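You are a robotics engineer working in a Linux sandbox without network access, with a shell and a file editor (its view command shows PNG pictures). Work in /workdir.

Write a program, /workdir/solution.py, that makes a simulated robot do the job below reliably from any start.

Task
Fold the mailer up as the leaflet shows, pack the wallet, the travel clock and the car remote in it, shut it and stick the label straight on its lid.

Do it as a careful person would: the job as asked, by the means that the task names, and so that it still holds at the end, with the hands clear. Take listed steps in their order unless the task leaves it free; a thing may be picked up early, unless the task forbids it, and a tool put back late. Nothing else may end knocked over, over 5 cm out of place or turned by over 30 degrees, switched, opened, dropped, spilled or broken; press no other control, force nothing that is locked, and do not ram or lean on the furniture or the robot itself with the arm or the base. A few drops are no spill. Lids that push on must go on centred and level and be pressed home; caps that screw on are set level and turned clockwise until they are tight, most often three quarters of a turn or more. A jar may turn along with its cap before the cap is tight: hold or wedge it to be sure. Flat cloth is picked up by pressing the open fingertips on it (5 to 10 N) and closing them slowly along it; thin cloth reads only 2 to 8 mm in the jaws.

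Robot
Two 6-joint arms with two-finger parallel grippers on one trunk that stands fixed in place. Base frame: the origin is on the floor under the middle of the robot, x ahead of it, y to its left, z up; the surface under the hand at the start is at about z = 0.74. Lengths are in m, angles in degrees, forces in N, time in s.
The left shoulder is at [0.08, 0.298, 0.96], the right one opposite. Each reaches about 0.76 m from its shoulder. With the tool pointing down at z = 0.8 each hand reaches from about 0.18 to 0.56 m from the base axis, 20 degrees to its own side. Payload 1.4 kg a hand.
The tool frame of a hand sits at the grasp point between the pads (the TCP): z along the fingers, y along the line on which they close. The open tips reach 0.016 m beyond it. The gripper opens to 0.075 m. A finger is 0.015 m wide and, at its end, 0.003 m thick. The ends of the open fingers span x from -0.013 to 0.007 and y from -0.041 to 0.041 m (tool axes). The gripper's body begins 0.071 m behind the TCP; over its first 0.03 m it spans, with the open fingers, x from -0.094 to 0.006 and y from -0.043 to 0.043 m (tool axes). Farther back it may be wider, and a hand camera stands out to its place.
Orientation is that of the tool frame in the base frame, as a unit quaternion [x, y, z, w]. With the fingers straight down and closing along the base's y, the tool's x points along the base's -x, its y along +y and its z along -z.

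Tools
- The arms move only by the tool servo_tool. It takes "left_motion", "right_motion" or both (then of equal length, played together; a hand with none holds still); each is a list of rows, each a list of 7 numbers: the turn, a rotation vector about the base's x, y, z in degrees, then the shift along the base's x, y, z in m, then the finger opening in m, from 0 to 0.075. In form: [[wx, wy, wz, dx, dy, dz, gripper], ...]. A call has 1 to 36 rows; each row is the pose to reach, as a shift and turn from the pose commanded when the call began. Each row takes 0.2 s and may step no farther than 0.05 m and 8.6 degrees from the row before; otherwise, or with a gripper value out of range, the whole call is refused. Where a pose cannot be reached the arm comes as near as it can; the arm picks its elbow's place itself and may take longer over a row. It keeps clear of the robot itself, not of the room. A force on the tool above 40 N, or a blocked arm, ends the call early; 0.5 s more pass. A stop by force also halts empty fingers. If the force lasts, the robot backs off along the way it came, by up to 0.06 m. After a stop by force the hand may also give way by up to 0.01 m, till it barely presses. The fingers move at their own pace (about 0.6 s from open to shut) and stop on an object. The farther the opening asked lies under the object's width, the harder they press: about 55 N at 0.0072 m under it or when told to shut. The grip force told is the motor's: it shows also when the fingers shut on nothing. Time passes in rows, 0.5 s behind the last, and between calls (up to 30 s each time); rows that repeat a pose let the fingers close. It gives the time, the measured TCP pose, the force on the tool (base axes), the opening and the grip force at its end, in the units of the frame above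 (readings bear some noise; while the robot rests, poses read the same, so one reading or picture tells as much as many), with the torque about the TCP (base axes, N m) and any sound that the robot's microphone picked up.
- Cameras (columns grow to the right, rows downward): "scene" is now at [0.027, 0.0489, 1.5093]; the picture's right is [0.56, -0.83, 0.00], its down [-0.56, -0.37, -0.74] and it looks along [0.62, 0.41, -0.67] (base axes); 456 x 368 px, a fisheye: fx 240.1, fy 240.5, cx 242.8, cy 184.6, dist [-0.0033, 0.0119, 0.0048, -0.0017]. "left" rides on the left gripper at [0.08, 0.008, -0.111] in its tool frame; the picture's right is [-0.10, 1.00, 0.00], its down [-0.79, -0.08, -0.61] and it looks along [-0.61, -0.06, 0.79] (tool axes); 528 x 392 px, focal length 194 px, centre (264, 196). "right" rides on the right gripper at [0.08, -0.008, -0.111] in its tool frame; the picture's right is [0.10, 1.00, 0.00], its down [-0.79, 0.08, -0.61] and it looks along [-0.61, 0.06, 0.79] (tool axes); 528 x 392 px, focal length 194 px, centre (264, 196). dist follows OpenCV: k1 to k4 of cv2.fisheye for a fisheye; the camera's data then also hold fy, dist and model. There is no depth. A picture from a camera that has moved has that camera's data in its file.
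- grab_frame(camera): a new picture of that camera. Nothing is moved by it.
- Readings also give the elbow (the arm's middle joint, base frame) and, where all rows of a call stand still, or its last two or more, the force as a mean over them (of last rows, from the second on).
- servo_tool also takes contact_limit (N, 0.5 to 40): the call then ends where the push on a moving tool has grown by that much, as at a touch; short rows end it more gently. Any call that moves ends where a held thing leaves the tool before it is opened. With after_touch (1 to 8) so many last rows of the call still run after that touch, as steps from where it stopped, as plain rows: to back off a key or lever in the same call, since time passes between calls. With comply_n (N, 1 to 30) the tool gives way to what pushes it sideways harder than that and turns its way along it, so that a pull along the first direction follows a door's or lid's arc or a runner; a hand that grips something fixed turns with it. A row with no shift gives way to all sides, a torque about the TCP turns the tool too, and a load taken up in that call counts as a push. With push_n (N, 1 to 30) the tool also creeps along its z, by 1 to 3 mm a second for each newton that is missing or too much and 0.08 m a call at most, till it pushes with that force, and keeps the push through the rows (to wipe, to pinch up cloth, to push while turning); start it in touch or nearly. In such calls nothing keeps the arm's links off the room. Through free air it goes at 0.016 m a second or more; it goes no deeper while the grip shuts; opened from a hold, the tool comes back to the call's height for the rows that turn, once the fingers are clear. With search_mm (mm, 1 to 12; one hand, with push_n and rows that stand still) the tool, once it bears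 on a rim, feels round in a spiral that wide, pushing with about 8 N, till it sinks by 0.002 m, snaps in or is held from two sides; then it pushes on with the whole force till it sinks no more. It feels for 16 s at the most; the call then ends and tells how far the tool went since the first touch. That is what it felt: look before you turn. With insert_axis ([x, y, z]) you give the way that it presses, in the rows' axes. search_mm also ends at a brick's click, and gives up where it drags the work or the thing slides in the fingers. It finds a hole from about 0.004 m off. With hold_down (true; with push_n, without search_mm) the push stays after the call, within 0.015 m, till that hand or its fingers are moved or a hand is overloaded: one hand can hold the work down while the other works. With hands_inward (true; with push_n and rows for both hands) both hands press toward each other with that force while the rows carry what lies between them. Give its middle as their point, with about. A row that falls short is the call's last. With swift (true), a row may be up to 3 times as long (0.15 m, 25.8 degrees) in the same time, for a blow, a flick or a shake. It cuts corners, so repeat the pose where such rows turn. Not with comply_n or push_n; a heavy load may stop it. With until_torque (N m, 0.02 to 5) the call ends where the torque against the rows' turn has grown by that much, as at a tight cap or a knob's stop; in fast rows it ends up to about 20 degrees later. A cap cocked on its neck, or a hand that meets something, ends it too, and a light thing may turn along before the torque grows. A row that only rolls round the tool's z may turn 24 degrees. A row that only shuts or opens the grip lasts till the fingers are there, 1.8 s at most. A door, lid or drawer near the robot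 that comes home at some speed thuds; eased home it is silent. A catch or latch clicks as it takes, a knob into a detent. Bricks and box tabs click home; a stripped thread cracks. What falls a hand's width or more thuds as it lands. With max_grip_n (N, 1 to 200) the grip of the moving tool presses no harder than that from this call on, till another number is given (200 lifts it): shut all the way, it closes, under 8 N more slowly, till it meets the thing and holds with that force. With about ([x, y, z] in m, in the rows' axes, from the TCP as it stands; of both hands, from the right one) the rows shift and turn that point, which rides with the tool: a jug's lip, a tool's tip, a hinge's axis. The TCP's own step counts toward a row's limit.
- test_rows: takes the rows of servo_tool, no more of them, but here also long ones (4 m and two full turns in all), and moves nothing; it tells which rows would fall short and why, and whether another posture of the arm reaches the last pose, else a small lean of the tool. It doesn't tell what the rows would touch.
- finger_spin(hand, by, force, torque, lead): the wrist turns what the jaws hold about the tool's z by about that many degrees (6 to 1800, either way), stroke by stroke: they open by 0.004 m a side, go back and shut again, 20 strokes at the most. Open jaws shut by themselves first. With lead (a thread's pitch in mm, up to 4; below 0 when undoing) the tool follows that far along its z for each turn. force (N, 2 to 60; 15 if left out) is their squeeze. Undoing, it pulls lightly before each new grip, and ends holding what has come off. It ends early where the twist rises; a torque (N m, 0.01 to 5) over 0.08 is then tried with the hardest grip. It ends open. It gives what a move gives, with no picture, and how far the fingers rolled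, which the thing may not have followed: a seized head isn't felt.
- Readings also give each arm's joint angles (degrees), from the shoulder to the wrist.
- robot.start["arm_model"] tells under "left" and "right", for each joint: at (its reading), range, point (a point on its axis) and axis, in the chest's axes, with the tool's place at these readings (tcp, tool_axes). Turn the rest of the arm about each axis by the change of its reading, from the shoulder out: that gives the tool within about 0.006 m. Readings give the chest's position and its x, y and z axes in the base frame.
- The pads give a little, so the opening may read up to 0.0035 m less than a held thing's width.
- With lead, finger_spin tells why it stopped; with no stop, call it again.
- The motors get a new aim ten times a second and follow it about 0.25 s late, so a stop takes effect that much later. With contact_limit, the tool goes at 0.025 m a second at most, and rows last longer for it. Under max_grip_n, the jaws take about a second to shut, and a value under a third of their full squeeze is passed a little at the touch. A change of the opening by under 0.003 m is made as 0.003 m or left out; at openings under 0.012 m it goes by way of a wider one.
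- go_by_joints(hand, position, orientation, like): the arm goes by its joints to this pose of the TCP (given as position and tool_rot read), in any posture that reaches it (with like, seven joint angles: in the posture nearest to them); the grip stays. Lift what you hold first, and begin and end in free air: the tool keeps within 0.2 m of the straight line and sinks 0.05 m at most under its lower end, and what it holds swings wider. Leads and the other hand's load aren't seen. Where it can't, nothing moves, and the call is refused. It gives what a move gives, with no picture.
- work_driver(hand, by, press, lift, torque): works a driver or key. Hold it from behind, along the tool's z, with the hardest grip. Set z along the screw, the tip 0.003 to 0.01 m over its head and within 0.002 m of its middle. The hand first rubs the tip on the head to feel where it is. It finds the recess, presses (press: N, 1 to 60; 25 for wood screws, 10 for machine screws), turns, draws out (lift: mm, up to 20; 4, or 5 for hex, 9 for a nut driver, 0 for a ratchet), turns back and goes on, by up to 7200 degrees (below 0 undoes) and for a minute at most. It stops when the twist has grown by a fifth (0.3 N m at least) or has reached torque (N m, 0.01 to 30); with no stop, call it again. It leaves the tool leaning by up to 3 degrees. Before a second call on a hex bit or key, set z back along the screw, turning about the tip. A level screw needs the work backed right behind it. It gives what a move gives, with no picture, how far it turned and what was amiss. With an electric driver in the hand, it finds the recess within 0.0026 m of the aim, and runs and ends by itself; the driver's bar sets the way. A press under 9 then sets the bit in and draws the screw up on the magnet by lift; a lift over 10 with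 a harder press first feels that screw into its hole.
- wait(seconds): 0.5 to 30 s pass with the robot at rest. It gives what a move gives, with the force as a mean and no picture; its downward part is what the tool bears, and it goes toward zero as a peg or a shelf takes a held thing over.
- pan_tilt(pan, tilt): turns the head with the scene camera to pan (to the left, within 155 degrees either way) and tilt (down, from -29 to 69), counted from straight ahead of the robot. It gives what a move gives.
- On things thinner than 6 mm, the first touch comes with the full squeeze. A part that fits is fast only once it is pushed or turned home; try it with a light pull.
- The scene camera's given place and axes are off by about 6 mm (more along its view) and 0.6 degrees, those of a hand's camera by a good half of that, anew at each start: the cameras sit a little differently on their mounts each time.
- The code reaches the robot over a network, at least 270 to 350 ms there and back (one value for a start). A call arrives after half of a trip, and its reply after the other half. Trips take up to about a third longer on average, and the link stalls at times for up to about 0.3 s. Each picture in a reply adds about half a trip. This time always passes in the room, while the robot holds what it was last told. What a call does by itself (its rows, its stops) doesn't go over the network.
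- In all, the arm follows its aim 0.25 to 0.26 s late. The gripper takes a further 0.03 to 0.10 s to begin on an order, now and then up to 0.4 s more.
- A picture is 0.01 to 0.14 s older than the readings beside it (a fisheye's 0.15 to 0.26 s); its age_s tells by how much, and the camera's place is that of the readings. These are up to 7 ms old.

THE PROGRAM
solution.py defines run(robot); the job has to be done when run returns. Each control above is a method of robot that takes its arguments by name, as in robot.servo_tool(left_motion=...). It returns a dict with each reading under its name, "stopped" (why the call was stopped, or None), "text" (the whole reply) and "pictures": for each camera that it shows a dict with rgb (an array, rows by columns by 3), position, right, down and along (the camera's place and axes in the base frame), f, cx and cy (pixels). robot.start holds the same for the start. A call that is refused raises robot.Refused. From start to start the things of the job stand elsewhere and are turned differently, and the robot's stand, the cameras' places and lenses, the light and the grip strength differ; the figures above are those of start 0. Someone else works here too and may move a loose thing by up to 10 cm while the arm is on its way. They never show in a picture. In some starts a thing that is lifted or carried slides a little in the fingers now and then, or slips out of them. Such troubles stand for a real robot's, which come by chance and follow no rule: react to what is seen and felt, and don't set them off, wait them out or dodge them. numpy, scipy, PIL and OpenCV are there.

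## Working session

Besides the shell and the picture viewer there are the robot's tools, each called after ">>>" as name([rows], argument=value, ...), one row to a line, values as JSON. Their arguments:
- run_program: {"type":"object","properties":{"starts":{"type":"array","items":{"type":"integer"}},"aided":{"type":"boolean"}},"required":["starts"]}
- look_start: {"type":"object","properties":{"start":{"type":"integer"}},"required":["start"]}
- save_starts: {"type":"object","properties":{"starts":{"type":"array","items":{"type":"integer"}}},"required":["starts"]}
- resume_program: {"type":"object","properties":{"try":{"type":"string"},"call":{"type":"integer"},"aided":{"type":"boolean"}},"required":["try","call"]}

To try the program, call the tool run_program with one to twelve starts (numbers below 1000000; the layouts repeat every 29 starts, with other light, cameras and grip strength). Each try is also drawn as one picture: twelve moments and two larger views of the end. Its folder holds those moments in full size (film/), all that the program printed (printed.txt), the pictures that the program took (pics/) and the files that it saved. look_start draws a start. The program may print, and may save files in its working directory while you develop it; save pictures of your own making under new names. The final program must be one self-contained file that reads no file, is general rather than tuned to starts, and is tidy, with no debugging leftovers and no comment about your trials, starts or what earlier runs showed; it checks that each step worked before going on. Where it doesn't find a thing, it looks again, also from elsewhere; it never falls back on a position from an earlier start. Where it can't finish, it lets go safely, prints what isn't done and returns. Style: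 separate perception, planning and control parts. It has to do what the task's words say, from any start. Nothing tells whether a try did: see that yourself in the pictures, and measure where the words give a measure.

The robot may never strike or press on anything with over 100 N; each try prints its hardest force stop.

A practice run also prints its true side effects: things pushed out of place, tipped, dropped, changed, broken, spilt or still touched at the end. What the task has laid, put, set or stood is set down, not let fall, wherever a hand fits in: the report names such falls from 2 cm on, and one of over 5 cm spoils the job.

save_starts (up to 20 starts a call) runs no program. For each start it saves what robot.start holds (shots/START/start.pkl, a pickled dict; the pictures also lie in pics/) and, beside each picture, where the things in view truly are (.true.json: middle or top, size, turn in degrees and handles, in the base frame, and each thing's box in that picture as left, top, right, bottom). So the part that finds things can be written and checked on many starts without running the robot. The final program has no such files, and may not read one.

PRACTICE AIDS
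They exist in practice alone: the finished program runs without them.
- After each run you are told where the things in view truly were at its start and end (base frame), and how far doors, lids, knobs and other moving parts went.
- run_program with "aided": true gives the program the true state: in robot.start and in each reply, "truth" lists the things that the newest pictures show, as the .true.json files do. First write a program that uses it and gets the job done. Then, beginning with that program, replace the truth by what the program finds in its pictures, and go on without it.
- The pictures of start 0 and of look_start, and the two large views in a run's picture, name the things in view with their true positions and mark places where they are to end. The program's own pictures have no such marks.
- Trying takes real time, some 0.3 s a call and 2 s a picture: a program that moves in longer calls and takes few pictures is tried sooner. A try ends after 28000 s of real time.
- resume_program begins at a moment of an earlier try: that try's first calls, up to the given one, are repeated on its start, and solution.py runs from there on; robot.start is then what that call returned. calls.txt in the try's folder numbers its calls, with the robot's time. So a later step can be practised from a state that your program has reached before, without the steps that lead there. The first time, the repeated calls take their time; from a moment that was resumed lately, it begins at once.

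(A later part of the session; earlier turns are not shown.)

```bash
cd /workdir; cat src/2_perception.py
```

```text
# ======================================================================================================================
# Perception
# ======================================================================================================================

class Picture:
    """A picture with its camera's place and its pixels sorted by colour, measured against the table's own."""

    def __init__(self, shot, axes, origin, arms, tint=None):
        self.axes, self.origin = axes, origin
        self.focal = np.array([shot['f'], shot.get('fy', shot['f'])])
        self.fisheye = shot['dist'] if shot.get('model') == 'fisheye' else None
        self.centre = np.array([shot['cx'], shot['cy']]) - 0.5
        self.rgb = cv2.GaussianBlur(np.asarray(shot['rgb'], np.float32), (0, 0), 0.7)
        log = np.log(self.rgb + 5)
        warm, red, light = log[..., 0] - log[..., 2], log[..., 0] - log[..., 1], log.mean(2)
        if tint is None:
            lit = light > np.log(35)
            bluest = lit & (np.abs(warm - np.percentile(warm[lit], 4)) < 0.1)
            tint = np.median(warm[bluest]), np.median(red[bluest])
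        self.tint = tint
        warm, red = warm - tint[0], red - tint[1]
        table = warm < 0.14
        light = light - np.median(light[table & (light > np.log(35))] if table.mean() > 0.03 else light)
        table &= light > -0.9
        card = (warm > 0.55) & (red > 0.2) & (red < 0.62)
        seen = ~self.hidden_by(*arms)
        grey = seen & ~table & (warm < 0.55)
        self.layers = {'table': table, 'card': card, 'ground': table | card, 'thing': seen & ~table & ~card,
                       'red': seen & (red > 0.62), 'pale': grey & (light > -0.15), 'dark': grey & (light < -0.25),
                       'white': grey & (light > 0.1)}
        self.layers['not card'] = seen & ~card
        self.layers['not white'] = ~self.layers['white'] & (light < 0.35) & seen

    def project(self, points):
        local = (points - self.origin) @ self.axes
        if self.fisheye is None:
            return self.centre + self.focal * local[..., :2] / np.maximum(local[..., 2:], 5)
        off = np.linalg.norm(local[..., :2], axis=-1, keepdims=True) + 1e-9
        angle = np.arctan2(off, local[..., 2:])
        bent = angle * np.polyval([*self.fisheye[::-1], 1], angle ** 2)
        return self.centre + self.focal * local[..., :2] * bent / off

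    def paint(self, clouds):
        """The mask of the pixels that convex clouds of points cover."""
        mask = np.zeros(self.rgb.shape[:2], np.uint8)
        for cloud in clouds:
            cloud = cloud[(cloud - self.origin) @ self.axes[:, 2] > 15]
            if len(cloud) > 2:
                cv2.fillConvexPoly(mask, cv2.convexHull((16 * self.project(cloud)).astype(np.int32)), 1, shift=4)
        return mask > 0

    def cover(self, shape):
        return self.paint(np.vstack([solid.corners, solid.points[::3]]) @ R.T + t for solid, R, t in shape)

    def hidden_by(self, middles, radii):
        apart = np.linalg.norm(middles - self.origin, axis=1) > radii + 35
        ball = unit(np.array([v for v in itertools.product((-1, 0, 1), repeat=3) if any(v)], float))
        return self.paint(middles[apart, None] + (radii[apart, None, None] + 3) * ball)

    def read(self, mask, pixels):
        """A mask's values at pixels; False outside the picture."""
        u, v = np.moveaxis(np.round(pixels).astype(int), -1, 0)
        height, width = mask.shape
        return (u >= 0) & (u < width) & (v >= 0) & (v < height) & mask[v.clip(0, height - 1), u.clip(0, width - 1)]

    def silhouette(self, shape):
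        """The points on a shape's outline in this picture: their solid, place in it, pixel and outward normal."""
        found = []
        for number, (solid, R, t) in enumerate(shape):
            eye = (self.origin - t) @ R
            across = unit(np.cross(solid.starts - eye, solid.tangents))
            heights = (solid.corners - eye) @ across.T
            sense = (heights.max(0) < 0.01).astype(int) - (heights.min(0) > -0.01)
            chosen = sense[solid.edge_of] != 0
            edges, local = solid.edge_of[chosen], solid.points[chosen]
            if solid.half[2] <= BOARD / 2:      # a board's cut edge is dark: the edge that shows is its near face's
                local[:, 2] = solid.middle[2] + np.copysign(solid.half[2], eye[2])
            found.append((np.full(len(edges), number), local, local @ R.T + t, solid.tangents[edges] @ R.T,
                          (sense[:, None] * across)[edges] @ R.T))
        owners, local, points, tangents, outward = map(np.concatenate, zip(*found))
        pixels = self.project(points)
        normals = unit(self.project(points + 0.2 * tangents) - pixels)[:, ::-1] * [1, -1]
        normals *= np.sign(((self.project(points + 0.2 * outward) - pixels) * normals).sum(1, keepdims=True))
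        clear = ~self.cover(shape)
        free = self.read(clear, pixels + 2.8 * normals) & self.read(clear, pixels + 4.5 * normals)
        free &= (points - self.origin) @ self.axes[:, 2] > 30
        return owners[free], local[free], pixels[free], normals[free]

    def find_edges(self, pixels, normals, radius, inside, outside):
        """Where along each normal one layer gives way to another: whether it does, and how many pixels out."""
        steps = np.arange(-radius - 3, radius + 3.1, 0.5)
        track = pixels[:, None] + steps[:, None] * normals[:, None]
        colours = np.stack([map_coordinates(self.rgb[..., c], [track[..., 1], track[..., 0]], order=1)
                            for c in range(3)], -1)
        change = np.linalg.norm(colours[:, 7:-3] - colours[:, 3:-7], axis=-1)
        peak = (change[:, 1:-1] >= change[:, :-2]) & (change[:, 1:-1] >= change[:, 2:])
        valid = self.read(self.layers[inside], track[:, 1:-11]) & self.read(self.layers[outside], track[:, 11:-1])
        strength = change[:, 1:-1] * peak * valid / (1 + (steps[6:-6] / (2 * radius)) ** 2)
        best, rows = strength.argmax(1), np.arange(len(pixels))
        before, at, after = (change[rows, best + k] for k in range(3))
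        fine = np.clip(0.25 * (before - after) / np.minimum(before - 2 * at + after, -1e-6), -0.25, 0.25)
        return strength[rows, best] > 8, steps[6:-6][best] + fine

    def support(self, shape, number):
        """How well the edges of one board of a shape show: each point that should be in view counts from -1 to 1."""
        solid, R, t = shape[number]
        eye = (self.origin - t) @ R - solid.middle
        if abs(eye[2]) < 0.25 * np.linalg.norm(eye) or np.linalg.norm(eye) > 450:
            return 0
        near = (solid.points[:, 2] > solid.middle[2]) == (eye[2] > 0)
        points, tangents = solid.points[near] @ R.T + t, solid.tangents[solid.edge_of[near]] @ R.T
        pixels = self.project(points)
        normals = unit(self.project(points + 0.2 * tangents) - pixels)[:, ::-1] * [1, -1]
        seen = self.read(self.layers['ground'], pixels - 4 * normals) & self.read(self.layers['ground'], pixels + 4 * normals)
        for other, R, t in shape[:number] + shape[number + 1:]:
            start, ends = (self.origin - t) @ R, (points - t) @ R
            share = (start[2] - BOARD / 2) / (start[2] - ends[:, 2:] + 1e-9)
            seen &= (np.abs(share[:, 0] - 0.49) > 0.49) | (other.distance(start + share * (ends - start)) > 0)
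        track = pixels[:, None] + np.arange(-3, 4)[:, None] * normals[:, None]
        light = np.log(5 + map_coordinates(self.rgb[..., 0], [track[..., 1], track[..., 0]], order=1))
        return (np.clip(np.abs(light[:, 3:] - light[:, :-3]).max(1) / 0.08, 0, 2) - 1)[seen].sum()

    def shadow(self, points):
        """Where on the table's plane the camera sees points."""
        return (self.origin + (points - self.origin) * self.origin[2] / (self.origin[2] - points[:, 2:]))[:, :2]


PLAN_STEP = 4


def plan_grid(middle, half):
    xs, ys = (m + PLAN_STEP * np.arange(-(h // PLAN_STEP), h // PLAN_STEP + 1) for m, h in zip(middle, half))
    return np.stack(np.meshgrid(xs, ys, 0., indexing='ij'), -1)[:, :, 0]


def large_patches(mask, share, width):
    """The patches of a mask that are wider than so many cells and have a share of the largest one's area."""
    _, patches, stats, _ = cv2.connectedComponentsWithStats(cv2.morphologyEx(np.uint8(mask), cv2.MORPH_OPEN, np.ones((width, width))))
    areas = stats[1:, cv2.CC_STAT_AREA]
    return np.isin(patches, 1 + np.flatnonzero(areas >= share * areas.max(initial=0)))


def find_table(picture):
    """The rectangle round the table's colour."""
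    grid = plan_grid((600, 0), (480, 950))
    blue = large_patches(picture.read(picture.layers['table'], picture.project(grid)), 0.1, 7)
    if not blue.any():
        raise Trouble('the table is not in view')
    return cv2.boxPoints(cv2.minAreaRect(np.float32(grid[blue][:, :2]))).astype(float)


def find_leaflet(picture, world):
    """The upright block round the leaflet's pale patch that takes up least of the table."""
    grid = plan_grid((600, 0), (480, 950))
    on_table = world.inside_table(grid) > 20
    pale = large_patches(picture.read(picture.layers['pale'], picture.project(grid)) & on_table, 1, 3)
    if pale.sum() * PLAN_STEP ** 2 < 150 ** 2:
        return []
    blocks = []
    for yaw in range(0, 90, 2):
        patch, table = (to_local((0, 0, yaw), grid[cells])[:, :2] for cells in (pale, on_table))
        low, high = patch.min(0), patch.max(0)
        blocks.append((((table >= low) & (table <= high)).all(1).sum(), yaw, low[0], high[0], low[1], high[1]))
    _, yaw, *bounds = min(blocks)
    return alone(Solid(rectangle(*bounds), 0, 270, 50), rot(Z, yaw))


def match(picture, contrast, shape, guess, reach, yaws):
    """The pose near a guess at which a shape's shadow covers most of its colour and is ringed by the ground's.

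    contrast gives for points on the table 1 where they show the colour and -1 where they show the ground.
    """
    shadows = [[picture.shadow(corners_of([one])) for one in moved(shape, *frame([*guess[:2], yaw]))] for yaw in yaws]
    cloud = np.concatenate(sum(shadows, []))
    middle, half = (cloud.max(0) + cloud.min(0)) / 2, np.ptp(cloud, axis=0) / 2 + 24
    plan, patch = np.float32(contrast(plan_grid(middle, half + reach))), plan_grid(middle, half)
    best = (-np.inf, None)
    for yaw, shadow in zip(yaws, shadows):
        mask = np.zeros(patch.shape[:2], np.uint8)
        for points in shadow:
            cells = 16 * (points - patch[0, 0, :2])[:, ::-1] / PLAN_STEP
            cv2.fillConvexPoly(mask, cv2.convexHull(cells.astype(np.int32)), 1, shift=4)
        ring = cv2.dilate(mask, np.ones((9, 9))) - mask
        scores = cv2.matchTemplate(plan, np.float32(mask / mask.sum() - ring / ring.sum()) / 2, cv2.TM_CCORR)
        cell = np.unravel_index(scores.argmax(), scores.shape)
        if scores[cell] > best[0]:
            shift = PLAN_STEP * (cell - (np.array(scores.shape) - 1) / 2)
            best = scores[cell], np.array([*(guess[:2] + shift * (1 - corners_of(shape)[:, 2].mean() / picture.origin[2])), yaw])
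    return best


Fit = namedtuple('Fit', 'values covariance count share')


def fit(pictures, shape_of, start, spread, inside, outside, radii):
    """The values near a start for which a shape's outline lies on the edges in the pictures."""
    start = np.array(start, float)
    values, prior, nudge = start.copy(), np.diag(1 / np.square(spread, dtype=float)), 0.05
    for radius in radii:
        shape = shape_of(values)
        nudged = [[np.array(column) for column in list(zip(*shape_of(values + nudge * e)))[1:]] for e in np.eye(len(start))]
        slopes, gaps, expected = [np.zeros((0, len(start)))], [np.zeros(0)], 0
        for picture in pictures:
            owners, local, pixels, normals = picture.silhouette(shape)
            if not len(owners):
                continue
            found, gap = picture.find_edges(pixels, normals, radius, inside, outside)
            shifts = [((picture.project(apply(R[owners], local) + t[owners]) - pixels) * normals).sum(1) for R, t in nudged]
            slopes.append(np.stack(shifts, 1)[found] / nudge)
            gaps.append(gap[found])
            expected += (picture.read(picture.layers[inside], pixels - 3 * normals)
                         | picture.read(picture.layers[outside], pixels - 3 * normals)).sum()
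        slopes, gaps, step = np.concatenate(slopes), np.concatenate(gaps), np.zeros(len(start))
        for scale in radius * np.array([1, 0.5, 0.3, 0.2, 0.2]):
            weights = 1 / (1 + ((gaps - slopes @ step) / scale) ** 2)
            information = slopes.T @ (weights[:, None] * slopes) + prior
            step = np.linalg.solve(information, slopes.T @ (weights * gaps) + prior @ (start - values))
        values += step
    count = int((np.abs(gaps - slopes @ step) < 1.5).sum())
    return Fit(values, np.linalg.inv(information), count, count / max(expected, 1))


# How a thing looks: its colour and the ground's for finding it, and the layers on the two sides of its outline.
Look = namedtuple('Look', 'colour ground inside outside period')
LOOKS = {'mailer': Look('card', 'table', 'card', 'table', 360),
         'wallet': Look('red', 'ground', 'thing', 'ground', 180),
         'clock': Look('pale', 'ground', 'thing', 'ground', 180),
         'remote': Look('dark', 'ground', 'thing', 'ground', 180),
         'label': Look('white', 'dark', 'white', 'not white', 180)}
Sighting = namedtuple('Sighting', 'camera motors axes origin weight placing')


class Calibration:
    """The errors of both arms and of the scene camera, worked out from sightings of the flat blank."""

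    ARM_SPREAD = np.r_[0.7, 1, 1, 1.5, 1.5, 3, [0.25] * 3, [3.5] * 3, [0.5] * 3, [5] * 3]
    USUAL = -0.75 * np.isin(np.arange(42), (13, 31))           # both shoulders lean back a little
    SCENE_SPREAD = np.r_[[0.6] * 3, 6, 6, 9]
    HAND_NOISE, SCENE_NOISE = np.r_[[0.05] * 3, [0.3] * 3], np.r_[[0.01] * 3, [0.1] * 3]

    def __init__(self):
        self.errors = self.USUAL.copy()
        self.placings = []
        self.sightings = []

    def arm(self, side, errors=None):
        errors = self.errors if errors is None else errors
        return Arm(side, errors[:18] if side == RIGHT else errors[18:36])

    def scene(self, axes, origin, errors=None):
        errors = self.errors if errors is None else errors
        return axes @ rotation(errors[36:39]), origin + axes @ errors[39:42]

    def add(self, picture, camera, state):
        """Measures a camera's place from the blank. state holds the arm's motor angles or the scene camera's place."""
        pose, origin = self.placings[-1], picture.origin
        blank = moved(mailer_shape({}), *frame(pose))

        def seen_from(shift):
            back = rotation(shift[:3]).T
            return moved(blank, back, origin - back @ (origin + shift[3:]))

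        first = not any(s.camera == camera for s in self.sightings)
        radii = (8, 5, 3, 3) if camera == 'scene' else (40, 28, 18, 10, 5, 3, 3) if first else (24, 14, 8, 4, 3)
        found = fit([picture], seen_from, np.zeros(6), [4] * 3 + [15] * 3, 'card', 'table', radii)
        if found.count < 70 or found.share < 0.6:
            return False
        R, t = frame(pose)
        noise = self.SCENE_NOISE if camera == 'scene' else self.HAND_NOISE
        weight = np.linalg.cholesky(np.linalg.inv(0.5 * found.covariance + np.diag(noise ** 2))).T
        self.sightings.append(Sighting(camera, state, R.T @ rotation(found.values[:3]) @ picture.axes,
                                       R.T @ (origin + found.values[3:] - t), weight, len(self.placings) - 1))
        return True

    def misfits(self, values):
        """How far each sighting lies from what the errors and the blank's placings predict, in spreads."""
        placings, misfits = values[42:].reshape(-1, 3), np.zeros((len(self.sightings), 6))
        for camera in {s.camera for s in self.sightings}:
            numbers = [n for n, s in enumerate(self.sightings) if s.camera == camera]
            _, states, axes, origins, weights, placing = zip(*(self.sightings[n] for n in numbers))
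            if camera == 'scene':
                own_axes, own_origins = self.scene(*map(np.array, zip(*states)), values)
            else:
                arm = self.arm(camera, values)
                own_axes, own_origins = arm.camera(arm.from_motors(np.array(states)))
            R, t = frame(placings[list(placing)])
            gaps = np.hstack([turn_between(R @ np.array(axes), own_axes), own_origins - apply(R, origins) - t])
            misfits[numbers] = apply(np.array(weights), gaps)
        return misfits

    def solve(self):
        """Gauss-Newton steps in which sightings that fit badly count less."""
        values = np.r_[self.errors, np.ravel(self.placings)]
        usual = np.r_[self.USUAL, values[42:]]
        prior = np.diag(np.r_[self.ARM_SPREAD, self.ARM_SPREAD, self.SCENE_SPREAD, np.full(len(values) - 42, 100)] ** -2.)
        for _ in range(2):
            gaps = self.misfits(values).ravel()
            slopes = np.stack([self.misfits(values + 0.01 * e).ravel() - gaps for e in np.eye(len(values))], 1) / 0.01
            weights = np.ones(len(gaps))
            for _ in range(6):
                step = np.linalg.solve(slopes.T @ (weights[:, None] * slopes) + prior, prior @ (usual - values) - slopes.T @ (weights * gaps))
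                weights = np.repeat(1 / (1 + ((gaps + slopes @ step).reshape(-1, 6) ** 2).mean(1) / 9), 6)
            values = values + step
        self.errors, self.placings = values[:42], list(values[42:].reshape(-1, 3))
        return np.sqrt(np.mean(self.misfits(values) ** 2, axis=1))


class Eyes:
    """Takes pictures and keeps the world up to date with them. A camera is 'scene' or a hand's side."""

    def __init__(self, rig, world):
        self.rig, self.world = rig, world
        self.calibration = Calibration()
        self.tints = {}

    def take(self, camera):
        """A new picture, and the state of the camera from which its place was reckoned."""
        shot = self.rig.grab(camera)
        if camera == 'scene':
            u, _, v = np.linalg.svd(np.array([shot['right'], shot['down'], shot['along']]).T)
            state = u @ v, 1000 * np.array(shot['position']) - TABLE_TOP
            place = self.calibration.scene(*state)
        else:
            hand = self.rig.hands[camera]
            state = hand.bent_motors()
            place = hand.arm.camera(hand.arm.from_motors(state))
        arms = [np.concatenate(parts) for parts in zip(*(hand.spheres() for hand in self.rig.hands.values()))]
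        picture = Picture(shot, *place, arms, self.tints.get(camera))
        self.tints[camera] = picture.tint
        return picture, state

    def pictures(self, *cameras):
        return [self.take(camera)[0] for camera in cameras]

    def calibrate(self, camera):
        """Adds a sighting of the flat blank, if the camera sees enough of it."""
        picture, state = self.take(camera)
        if not self.calibration.add(picture, camera, state):
            return False
        self.misfits = self.calibration.solve()
        for side, hand in self.rig.hands.items():
            hand.arm = self.calibration.arm(side)
        self.world.poses['mailer'] = self.calibration.placings[-1]
        return True

    def search(self, name, picture, guess=(500, 0, 0), reach=(400, 760), turn=180, step=10, least=0.3):
        """The coarse pose of a thing near a guess, or None."""
        world, look, pose = self.world, LOOKS[name], np.array(guess, float)
        layer = picture.layers[look.colour].astype(int) - picture.layers[look.ground]
        if name in ITEM_SIZES:
            layer = np.where((layer > 0) & ~picture.cover(world.shape('feeder') + world.leaflet + TRUNK), 1, -1)

        def contrast(grid):
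            pixels = picture.project(grid)
            return (picture.read(layer > 0, pixels).astype(int) - picture.read(layer < 0, pixels)) * (world.inside_table(grid) > 0)

        shape, turn = world.shape(name, (0, 0, 0)), min(turn, look.period / 2)
        _, pose = match(picture, contrast, shape, pose, np.array(reach), pose[2] + np.arange(-turn, turn + 1, step))
        self.score, pose = match(picture, contrast, shape, pose, np.array([40, 40]), pose[2] + step * np.arange(-1, 1.1, 0.25))
        return pose if self.score > least else None

    def find_feeder(self, picture):
        """The pose of the label on its feeder, which lies behind it, or None."""
        pose = self.search('label', picture)
        if pose is None:
            return None
        pose = max((pose + [0, 0, turn] for turn in (0, 90, 180, 270)),
                   key=lambda turned: picture.layers['thing'][picture.cover(self.world.shape('feeder', turned))].mean())
        return self.refine('label', [picture], pose).values

    def refine(self, name, pictures, guess, radii=(8, 5, 3), spread=(12, 12, 10)):
        look = LOOKS[name]
        return fit(pictures, lambda pose: self.world.shape(name, pose), guess, spread, look.inside, look.outside, radii)

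    def scan_fold(self, pictures, name, angles):
        """Sets a fold to the angle at which the mailer covers most card and least table, and the panel's edges show."""
        R, t = frame(self.world.poses['mailer'])
        worth = [p.layers['card'].astype(float) - p.layers['table'] for p in pictures]
        sizes = [np.sum((p.origin - t) ** 2) / np.prod(p.focal) for p in pictures]
        scores = []
        for angle in angles:
            shape = moved(mailer_shape({**self.world.folds, name: angle}), R, t)
            scores.append(sum(size * w[p.cover(shape)].sum() + 40 * p.support(shape, list(PANELS).index(name))
                              for p, w, size in zip(pictures, worth, sizes)) - 0.5 * abs(angle - self.world.folds[name]))
        self.world.folds[name] = float(angles[int(np.argmax(scores))])

    def fit_mailer(self, pictures, loose, radii, spread=(8, 8, 4)):
        """Fits the mailer's pose and its loose folds to the pictures."""
        world = self.world

        def shape_of(values):
            return moved(mailer_shape({**world.folds, **dict(zip(loose, values[3:]))}), *frame(values[:3]))

        start = np.r_[world.poses['mailer'], [world.folds[name] for name in loose]]
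        return fit(pictures, shape_of, start, np.r_[spread, [4] * len(loose)], 'card', 'not card', radii)

    def find_item(self, name, picture):
        pose = self.search(name, picture, least=0.35)
        return None if pose is None else self.refine(name, [picture], pose, (4, 3), (4, 4, 5)).values

    def find_blank(self, picture):
        pose = self.search('mailer', picture)
        return None if pose is None else self.refine('mailer', [picture], pose).values

    def notice_shift(self):
        """Begins a new placing of the blank if it has been moved since the last."""
        picture, = self.pictures('scene')
        known = self.calibration.placings[-1]
        found = self.refine('mailer', [picture], known)
        pose = found.values if found.share > 0.6 else self.find_blank(picture)
        if pose is not None and np.linalg.norm(pose_change(known, pose) * [1, 1, 3]) > 8:
            self.calibration.placings.append(pose)

    def close_up(self, name, side):
        """Measures the pose of an item or the label with a hand's camera. Tells whether it is about where it was."""
        picture, = self.pictures(side)
        pose = self.search(name, picture, self.world.poses[name], (24, 24), 15, 5, 0.4)
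        if pose is not None:
            self.world.poses[name] = self.refine(name, [picture], pose, (7, 4, 3), (5, 5, 5)).values
        return pose is not None

    def sees_in_box(self, name):
        """Whether enough of an item's colour shows in the box's opening."""
        (picture,), pose = self.pictures('scene'), self.world.poses['mailer']
        opening, item = picture.cover(moved(OPENING, *frame(pose))), picture.cover(self.world.shape(name, pose))
        self.score = picture.layers[LOOKS[name].colour][opening].sum() / item.sum()
        return self.score > 0.12

    def find_stuck_label(self, guess):
        """The pose of the label on the lid, near a guess, or None."""
        pictures = self.pictures('scene', *SIDES)
        found = self.refine('label', pictures, self.refine('label', pictures[:1], guess).values, (5, 3))
        self.score = found.share
        return found.values if found.count > 40 and found.share > 0.5 else None

    def track_mailer(self, pictures, scans, least):
        """Measures the mailer's pose and folds. scans gives the angles to try for the folds that may have changed much."""
        world = self.world
        loose = [name for name in PANELS if name in scans or name in world.loose]
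        pose, folds = world.poses['mailer'], dict(world.folds)
        for reach, turn in ((0, 0), (40, 10), (160, 40), (200, 180)):
            guess = self.search('mailer', pictures[0], pose, (reach, reach), turn, 5) if reach else pose
            if guess is None:
                continue
            world.poses['mailer'] = guess
            world.poses['mailer'] = self.fit_mailer(pictures, [], (12, 7, 4)).values
            for name, angles in scans.items():
                self.scan_fold(pictures, name, angles)
            found = self.fit_mailer(pictures, loose, (6, 4, 3))
            world.poses['mailer'] = found.values[:3]
            world.folds.update(zip(loose, found.values[3:]))
            self.share = found.share
            if found.count > 100 and found.share > least:
                return True
            world.poses['mailer'] = pose
            world.folds.update(folds)
        return False
```

```bash
cd /workdir; sed -n 1,420p src/3_planning.py
```

```text
# ======================================================================================================================
# Planning
# ======================================================================================================================

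def stance(forward, lean=0, yaw=0, heading=0):
    """Tool axes. With all angles 0 the fingers point down and close along x, and the camera is toward -y. The tool is
    turned by yaw, leant to +x, its tips are swung to +y, and the whole is turned by heading."""
    return rot(Z, heading) @ rot(X, forward) @ rot(Y, lean) @ rot(Z, yaw + 90) @ np.diag([-1., 1, -1])


class Aim:
    """A waypoint of a hand: where a point of the tool is to be, the tool's axes, the opening and the force to exert.

    The tool's point lies between the tips, or on the inner face of finger 1 or -1, edge toward the camera and depth
    behind the tips. The way to it is made at pace mm a row, and it is held for dwell rows. Where a waypoint has a
    stay, the force is corrected till the point is really there, and kept up for so many seconds.
    """

    def __init__(self, point, axes, grip=0, force=(0, 0, 0), finger=0, edge=0, depth=0, torque=(0, 0, 0), pace=10, dwell=0):
        self.point, self.axes, self.grip = np.array(point, float), axes, grip
        self.force, self.torque = np.array(force, float), np.array(torque, float)
        self.at = np.array([edge, finger * grip / 2, 16 - depth], float)
        self.pace, self.dwell, self.stay = pace, dwell, 0

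    def but(self, **changes):
        changed = copy.copy(self)
        changed.__dict__.update(changes)
        return changed

    def shifted(self, shift, **changes):
        return self.but(point=self.point + shift, **changes)

    def for_side(self, side):
        """The same waypoint for the right hand, and its mirror image for the left."""
        mirror, swap = np.array([side, 1, 1]), np.array([1, side, 1])
        return self.but(point=mirror * self.point, axes=mirror[:, None] * self.axes * swap, at=swap * self.at,
                        force=mirror * self.force, torque=side * mirror * self.torque)

    def moved(self, R, t):
        return self.but(point=apply(R, self.point) + t, axes=R @ self.axes, force=apply(R, self.force),
                        torque=apply(R, self.torque))

    def placed(self, pose):
        return self.moved(*frame(pose))

    def drawn_back(self, distance, **changes):
        return self.shifted(-distance * self.axes[..., 2], **changes)

    @property
    def tool(self):
        return self.axes, self.point - apply(self.axes, self.at)


def placed(aims, side, pose):
    return [aim.for_side(side).placed(pose) for aim in aims]


def pose_change(start, end):
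    change = np.array(end, float) - start
    change[..., 2] = wrap(change[..., 2])
    return change


def poses_between(start, end):
    return np.linspace(start, end, 2 + int(np.linalg.norm((end - start) * POSE_WEIGHTS) / 20))[1:]


def parked(side):
    return Aim((200, -500 * side, 265), stance(12, 0, 10 * side, -90 - 50 * side), 75, dwell=2)


def sweep(make, start, stop, step=5, pace=10, dwell=0):
    """The waypoints that a function makes for evenly spaced values."""
    values = np.linspace(start, stop, int(np.ceil(abs(stop - start) / step)) + 1)
    return [make(value).but(pace=pace, dwell=dwell * (value == stop)) for value in values]


def overfold(make, start, peak, pace, stay=2):
    """The waypoints that push a fold to a peak past its place, as it springs back, and give its crease time to set."""
    *way, last = sweep(make, start, peak, pace=pace, dwell=3)
    return [*way, last.but(stay=stay)]


# ---- Room and routes -------------------------------------------------------------------------------------------------

def clearance(middles, radii, shape):
    """How far sets of spheres keep from a shape."""
    return np.min([(solid.distance((middles - t) @ R) - radii).min(-1) for solid, R, t in shape], axis=0)


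def room_for(arm, aim, obstacles):
    """The room (mm) that waypoints leave to the obstacles and to the ends of the arm's joints."""
    q = arm.solve(*aim.tool)
    pushed = q + arm.GIVE * arm.torques(arm.links(q), aim.point, aim.force, aim.torque)
    spheres = arm.spheres(q, aim.grip)
    return np.min([3 * arm.slack(q), 3 * arm.slack(pushed), clearance(*spheres, obstacles), arm.own_room(*spheres)], axis=0)


def is_off_table(aim):
    R, p = aim.tool
    return (Arm.HAND[:, :3] @ R[Z] + p[Z] - Arm.HAND[:, 3]).min() > 12


def find_route(start, goal, samples, room, weights, margin):
    """The shortest way over sample points on which room() keeps a margin, or what it has near the two ends."""
    ends = np.array([start, goal], float)
    allowed = np.minimum(room(ends) - 2, margin)

    def free(points):
        return room(points) >= np.minimum(margin, (allowed + 0.12 * cdist(points * weights, ends * weights)).min(1))

    def passable(a, b):
        return free(np.linspace(a, b, 3 + int(np.linalg.norm((b - a) * weights) / 12))).all()

    if passable(*ends):
        return ends
    nodes = np.vstack([ends, samples[free(samples)]])
    lengths = cdist(nodes * weights, nodes * weights) + 250
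    checked = set()
    for _ in range(600):
        _, previous = dijkstra(lengths, indices=1, return_predecessors=True)
        if previous[0] < 0:
            break
        route = [0]
        while route[-1] != 1:
            route.append(previous[route[-1]])
        for a, b in zip(route, route[1:]):
            if (a, b) not in checked and not passable(nodes[a], nodes[b]):
                lengths[a, b] = lengths[b, a] = np.inf
                break
            checked.add((a, b))
        else:
            return nodes[route]
    return None


def arm_route(hand, goal, grip, obstacles, other):
    """Joint angles by way of which a hand gets to a goal, clear of the obstacles, the table and the other arm."""
    other_middles, other_radii = other.spheres()

    def room(q):
        middles, radii = hand.arm.spheres(q, grip, hand.load)
        apart = cdist(middles.reshape(-1, 3), other_middles).reshape(*middles.shape[:2], -1) - other_radii
        return np.min([clearance(middles, radii, obstacles), (middles[..., 2] - radii).min(1), 8 * hand.arm.slack(q),
                       (apart.min(2) - radii).min(1), hand.arm.own_room(middles, radii)], axis=0)

    random = np.random.default_rng(0)
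    for margin, scatter in ((22, 14), (14, 22), (8, 10), (3, 18)):
        share = np.clip(random.uniform(-0.3, 1.3, (400, 1)), 0, 1)
        samples = hand.q + share * (goal - hand.q) + random.normal(0, scatter, (400, 6)) * random.uniform(0.3, 1.3, (400, 1))
        route = find_route(hand.q, goal, samples, room, np.array([7, 7, 6, 3.5, 3.5, 1.5]), margin)
        if route is not None:
            return route
    raise Trouble('a hand finds no free way')


# ---- Manoeuvres ------------------------------------------------------------------------------------------------------
# Each is a list of waypoints in the mailer's frame, written for the right hand. It begins in free air. A hold ends
# holding and is left by running it backward; the others end in free air.

def drag(side, points):
    """In the world's frame: a fingertip presses on the blank and goes through points, and on for what it loses."""
    ways = unit(np.diff(points, axis=0, prepend=points[:1]))
    aims = [Aim(point + [0, 0, BOARD], stance(ramp(x, [230, 450, 620], [-10, 10, 40]), 18 * side, side * ramp(x, [230, 330], [50, 0]), -90),
                force=3.5 * way - [0, 0, 5], pace=12) for point, x, way in zip(points, points[:, 0], ways)]
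    down, up = aims[0].but(force=np.zeros(3)), aims[-1].shifted(6 * ways[-1], force=np.zeros(3))
    return [down.shifted((0, 0, 40)), down, *aims, aims[-1].shifted(8 * ways[-1], dwell=2), up.but(force=aims[0].force), up,
            up.shifted((0, 0, 40))]


def hold_far_outer_wall(press=16):
    def down(z):
        return Aim((-142, 10, z), stance(10, 35), edge=5)

    return [down(50), down(3), down(3).but(force=np.array([-3., 0, -press]), dwell=1)]


def prise_inner_wall(push=8):
    """A fingertip bears on the cut edge of the flat inner wall and takes it up by friction."""
    def edge(x, z, inward=0, down=0, **timing):
        return Aim((x, -22, z), stance(10, 10), 25, (-inward, 0, -down), finger=-1, edge=5, **timing)

    def arc(angle, radius=70.2, effort=1):
        c, s = cs(angle)
        along, across = effort * ramp(angle, [30, 70], [push, 4]), effort * min(1.7, 0.16 * angle)
        return Aim((176 + radius * c, -22, 0.5 + radius * s), stance(10, 10 + 0.1 * angle), 25,
                   (-along * c - across * s, 0, across * c - along * s), finger=-1, edge=5)

    return [edge(256, 60), edge(256, 10), edge(256, 1), edge(256, 1, 0, 1.5, dwell=1), edge(249, 0, 2, 1.5, pace=3),
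            edge(246, 0, 4, 3, pace=3, dwell=1), edge(246, 0, push, 3, dwell=4),
            *sweep(arc, 4, 40, 4, pace=4), *sweep(arc, 45, 100, pace=6, dwell=3),
            arc(100, effort=0), arc(100, 95, 0), Aim((215, -22, 115), stance(10, 10), 25, pace=15)]


def on_inner_wall(angle, forward=0, grip=0, radius=48, press=0, tilt=0, shift=(0, 0, 0), **timing):
    """The jaws round the inner wall, with the base tilted about its front (tilt > 0) or back hinge."""
    c, s = cs(angle)
    hinge, T = np.array([0, -49 if tilt > 0 else 49, 1.5]), rot(X, tilt)
    point = T @ ([175 + radius * c, 0, 2 + radius * s] - hinge) + hinge + shift
    return Aim(point, T @ rot(Y, 90 - angle) @ stance(forward), grip, (0, 0, -press), depth=16, **timing)


def hold_inner_wall(angle, upright=90, press=2):
    steep = min(angle + 14, upright - 2)
    return [on_inner_wall(steep, grip=50, radius=110), on_inner_wall(steep, grip=50, dwell=2), on_inner_wall(steep, dwell=4),
            *sweep(lambda a: on_inner_wall(a, press=2), steep + 2, upright), on_inner_wall(upright, press=press, dwell=1)]


ANCHORED = 72                                                 # the inner wall's angle as it holds the blank down
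TILTS = {'front': (80, -18, 1.0), 'back': (-75, 55, 1.2)}     # the tilt, the hands' lead and the slide per degree


def regrip_inner_wall(before, after):
    return [on_inner_wall(90, before, dwell=1), on_inner_wall(90, before, 12, dwell=2),
            on_inner_wall(90, after, 12, dwell=2), on_inner_wall(90, after, dwell=3)]


def tilt_base(wall):
    """Both hands tip the base over a long wall's hinge, which breaks that crease."""
    peak, lead, slide = TILTS[wall]

    def at(tilt, press):
        return on_inner_wall(90, lead, press=press, tilt=tilt, shift=(0, slide * tilt, 0))

    return [at(0, 0), *sweep(lambda t: at(t, 5), peak / 16, peak, dwell=3), *sweep(lambda t: at(t, 2), peak * 15 / 16, 0)]


def push_front_wall(angle, peak, x=-50):
    """The shut fingertips push the front wall over from behind."""
    def at(a, effort=1, off=0):
        c, s = cs(a)
        force = effort * ramp(a, [40, 80, 145], [0.5, 3, 3.5])
        if a < 90:
            return Aim((x, -52 - 72 * c - 1.5 * s - off, 72 * s - 13.5), stance(18, 15, 90), force=(0, force, 0))
        return Aim((x, -49 - 57 * c - 4.5 * s, 1.5 + 57 * s - 3 * c), stance(18, 15, 90), force=(0, force * s, force * c))

    first = at(angle, 0, 15)
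    return [first.shifted((0, 0, 85 - first.point[2])), first, at(angle, 0), *overfold(at, angle + 5, peak, 6, 6),
            *sweep(lambda a: at(a, 0), peak - 5, 70, 10), Aim((x, -90, 130), stance(18, 15, 90), pace=20)]


def push_back_wall(angle, peak):
    """One finger, reaching in from the side behind the lid, pushes lid and back wall over."""
    def at(a, effort=1, x=62, off=0):
        c, s = cs(a)
        normal = np.array([0, -s, c])
        along = stance(ramp(a, [35, 90, 130, 155], [40, 0, 5, -8]), ramp(a, [35, 90, 145], [55, 55, 35]))[:, 2]
        closing = np.array([0, -cs(min(a, 135))[1], cs(min(a, 135))[0]])
        closing = unit(closing - along * (along @ closing))
        gap = 1.5 + off + (83 - x) * max(0, -along @ normal) / abs(along[0])
        return Aim(np.array([x, 49 + 192 * c, 1.5 + 192 * s]) - gap * normal, np.stack([np.cross(closing, along), closing, along], 1),
                   50, effort * ramp(a, [35, 80, 145], [0.3, 1.2, 1.3]) * normal, finger=-1)

    return [at(angle, 0, 125, 16), at(angle, 0, off=16), at(angle, 0), *overfold(at, angle + 5, peak, 12, 10),
            *sweep(lambda a: at(a, 0), peak - 5, 80, pace=15), at(80, 0, off=20), at(80, 0, 170, 20).but(pace=20)]


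def hold_front_wall(angle, press=16):
    """The jaws come down wide and well to the front, as the wrist would otherwise land on the tuck flap."""
    def at(a, grip, up=0, down=0, **timing):
        (c, s), out = cs(a), max(grip / 2 - 13, 0)
        return Aim((38 + up / 2, -49 - (32 + up) * c - out * s, 1.5 + (32 + up) * s - out * c), rot(X, 90 - a) @ stance(0, 28, 90),
                   grip, (0, 0, -down), **timing)

    return [at(angle, 64, 110, pace=20), at(angle, 64, dwell=1), at(angle, 26, dwell=2), at(angle, 0, dwell=3),
            at(90, 0, down=min(press, 4)), at(90, 0, down=press, dwell=1)]


def shut_tips():
    depth = np.arange(0, 50, 1.5)
    front, back = np.interp(depth, [0, 56], [-7, -52]), np.interp(depth, [0, 76], [6, 10])
    thickness = np.interp(depth, [0, 20, 40, 55], [3, 7, 12, 18])
    return np.concatenate([np.stack([x, k * thickness, -depth], 1) for x in (front, back, (front + back) / 2) for k in (1, -1)])


def behind_panel(name, folds, spot, axes, force=0., off=0., inward=0.):
    """The shut fingers just touching a panel's outer face near a spot of the flat blank."""
    R, t = panel_frames(folds)[name]
    skin = shut_tips() @ axes.T @ R
    outline = np.float32(PANELS[name].solid.outline)
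    over = np.array([cv2.pointPolygonTest(outline, tuple(map(float, p)), False) > 0 for p in skin[:, :2] + spot])
    over[0] = True
    return Aim(R @ [*spot, -skin[over, 2].max() - off] + t, axes, force=force * R[:, 2] - inward * R[:, 0])


def fold_front_ear(peak):
    """The shut fingers push the ear round from behind, while the other hand holds its wall."""
    def at(a, effort=1, up=38, off=0):
        axes = stance(*(ramp(a, [0, 60, 150], ys) for ys in ([28, 32, 25], [30, 30, 52], [-45, -45, -25])))
        return behind_panel('right front ear', {'front': 90, 'right front ear': a}, (132, -49 - up), axes,
                            effort * ramp(a, [0, 15, 150], [0, 1.8, 2.8]), off)

    return [at(0, up=100, off=15), at(0, off=12), *overfold(at, 5, peak, 5), *sweep(lambda a: at(a, 0), peak - 8, 70, 10),
            at(70, 0, up=100, off=10)]


def fold_back_ear(peak):
    """The same under the lid's wing."""
    def at(a, effort=1, off=0):
        heading, lean, yaw = (ramp(a, [0, 60, 150], ys) for ys in ([5, -62, -73], [50, 50, 37], [14, 15, 0]))
        return behind_panel('right back ear', {'back': 90, 'right back ear': a}, (128, 94), stance(0, lean, yaw, heading),
                            effort * ramp(a, [0, 15, 150], [0, 2, 2.8]), off)

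    back = sweep(lambda a: at(a, 0), peak - 8, 70, 10)
    return [at(0, off=14).drawn_back(50), at(0, off=14).but(dwell=1), *overfold(at, 5, peak, 5), *back, back[-1].drawn_back(80)]


def push_lid_back(wall, lid):
    """The shut fingertips bend the upright lid back, so that its wing is out of the side's way."""
    def at(bend, off=0, force=0, **timing):
        R, t = panel_frames({'back': wall, 'lid': bend})['lid']
        return Aim(R @ [60, 195, BOARD + 3 + off] + t, stance(50, 30, 90), force=-force * R[:, 2], **timing)

    return [at(lid, 45), at(lid, 5), at(-24, force=3.5, pace=6, dwell=6), at(lid, 45)]


def hoist_side(inner):
    """The jaws take the inner wall and draw the outer wall up by it, which breaks the outer wall's crease."""
    def at(outer, fold, grip=0, push=0, radius=48, **timing):
        (c, s), (c2, s2) = cs(outer), cs(outer + fold)
        return Aim((98 + 77 * c + radius * c2, 0, 2 + 77 * s + radius * s2), rot(Y, 90 - outer - fold) @ stance(35), grip,
                   (-push * c, 0, -push * s), depth=16, **timing)

    return [at(0, inner, 30, radius=110), at(0, inner, 30, dwell=2), at(0, inner, dwell=3),
            *sweep(lambda a: at(0, a), inner + 3, 80), *sweep(lambda a: at(a, 80), 5, 20),
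            *sweep(lambda a: at(a, 100 - a, push=3), 25, 70, dwell=3),
            *sweep(lambda a: at(a, ramp(a, [35, 65], [50, 35])), 65, 35), at(35, 50, 30, dwell=3), at(35, 50, 30, radius=110, pace=20)]


def on_roll(z, grip, press=0, **timing):
    """The palm on the rolled-over side, a finger each side of it."""
    return Aim((96, -32, z), stance(44), grip, (0, 0, -press), edge=8, depth=76, **timing)


def roll_side():
    """The open jaws catch outer and inner wall as a V, stand it up and close it."""
    def fork(x, z, lean, grip=75, force=(0, 0, 0), y=5, **timing):
        return Aim((x, y, z), rot(Y, lean) @ stance(36), grip, force, finger=1, **timing)

    def vee(outer, fold, height, push):
        up, inward = cs(outer), cs(outer + 90)
        top = [98, 1.5] + 72 * up + 6 * cs(outer + ramp(fold, [105, 170], [12, 55]))
        inner_tip = top + 48 * cs(outer + fold) + 2 * cs(outer + fold - 90)
        across = [98, 1.5] + height * up - 1.5 * inward - inner_tip
        return fork(*inner_tip, -bearing(*across), np.hypot(*across), (push * inward[0], 0, push * inward[1]),
                    ramp(fold, [105, 170], [5, 10]))

    return [fork(200, 150, 30, 20), fork(197, 90, 30, 20, pace=20, dwell=2), fork(170, 94, 40, 45, pace=6),
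            fork(134, 97, 50, force=(-1, 0, 0), pace=6), fork(112, 83, 50, force=(-1, 0, -1), pace=6, dwell=2),
            vee(45, 105, 66, 1).but(pace=6, dwell=4),
            *sweep(lambda a: vee(a, ramp(a, [45, 65], [105, 98]), ramp(a, [45, 70], [66, 55]), 2), 50, 90, pace=5, dwell=2),
            *sweep(lambda f: vee(90, f, ramp(f, [100, 165], [55, 29]), 1), 105, 165, pace=4, dwell=3), on_roll(88, 16, dwell=3)]


def seat_palm():
    return [on_roll(84, 22), on_roll(76, 22, pace=5), on_roll(75, 22, 10, pace=5, dwell=2)]


def press_roll(press):
    """A light squeeze keeps the tabs over their slots while the palm presses them in; then the jaws let it slide."""
    return [on_roll(73, 0, 12, dwell=7), on_roll(73, 0, press, dwell=12)], [on_roll(73, 14, press, dwell=12)]


def leave_roll():
    return [on_roll(73, 26, 12, dwell=1), on_roll(78, 26, dwell=1), on_roll(90, 26), on_roll(170, 26, pace=20).shifted((0, -28, 0))]


def on_tuck(grip, press=0, up=0, angle=0, **timing):
    c, s = cs(angle)
    return Aim((45 + up, 49 - (32 + up) * s, 167.5 + (32 + up) * c), rot(X, angle) @ stance(0, 50, 90), grip, (0, 0, -press), **timing)


def hold_tuck(wall=90, lid=0, bend=0, press=8):
    """The jaws take the tuck flap where it is, stand the back wall upright, with a bend in the lid, and press down."""
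    def at(aim, *angles):
        (R0, t0), (R, t) = (panel_frames({'back': a, 'lid': b})['lid'] for a, b in ((90, 0), angles))
        return aim.moved(R @ R0.T, t - R @ R0.T @ t0).but(force=aim.force)

    return [*(at(aim, wall, lid) for aim in (on_tuck(30, up=50, pace=20), on_tuck(30, dwell=3), on_tuck(0, dwell=3))),
            at(on_tuck(0, 3), 90, bend), at(on_tuck(0, press, dwell=1), 90, bend)]


def fold_wing(peak):
    def at(a, effort=1, out=48, up=55, off=0):
        marks = [0, 40, 100, 160]
        axes = stance(0, ramp(a, marks, [42, 48, 52, 65]), 30, ramp(a, marks, [-22, -25, -30, -50]))
        wing = part(RIGHT, 'wing')
        return behind_panel(wing, {'back': 90, wing: a}, (87 + out, 120 + up), axes, effort * ramp(a, [0, 15, 160], [0, 3.5, 3]), off)

    return [Aim((210, 70, 170), stance(0, 45, 30, -25)), at(0, 0, 90, off=20).but(pace=20), at(0, 0, off=12).but(pace=20),
            *overfold(at, 5, peak, 6), *sweep(lambda a: at(a, 0), peak - 10, 80, 10), at(80, 0, off=20),
            at(80, 0, up=120, off=70)]


def on_wing(angle, grip=0, press=0):
    c, s = cs(angle)
    return Aim((87 + 42 * c, 49 - 42 * s, 124.5), rot(Z, 90 - angle) @ stance(55), grip, (0, 0, -press), dwell=2)


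def hold_wing(angle):
    """The jaws take the wing where it is and swing it out, clear of the tuck flap's way."""
    return [on_wing(angle, 25).drawn_back(90, dwell=0, pace=20), on_wing(angle, 25), on_wing(angle), on_wing(78, press=2)]


def leave_wing():
    """The wing is swung back in, so that it goes down inside the side."""
    loose = on_wing(92, 9)
    return [on_wing(92), loose, loose.drawn_back(40, dwell=0), on_wing(70, 9).drawn_back(90, dwell=0, pace=20)]


def crease_tuck():
    """From the hold on the tuck flap, bends it forward and lets go."""
    return [*sweep(lambda a: on_tuck(0, 6, angle=a), 0, 70, pace=8, dwell=2), *sweep(lambda a: on_tuck(0, angle=a), 65, 45, pace=8),
            on_tuck(30, angle=45, dwell=2), on_tuck(30, up=55, angle=45, pace=20), on_tuck(75, up=55, angle=20, pace=20)]


def lid_points(lid, tuck, on_flap, on_lid):
    """(y, z) of two points on the outer faces of the tuck flap and of the lid, so far from the crease between them."""
```

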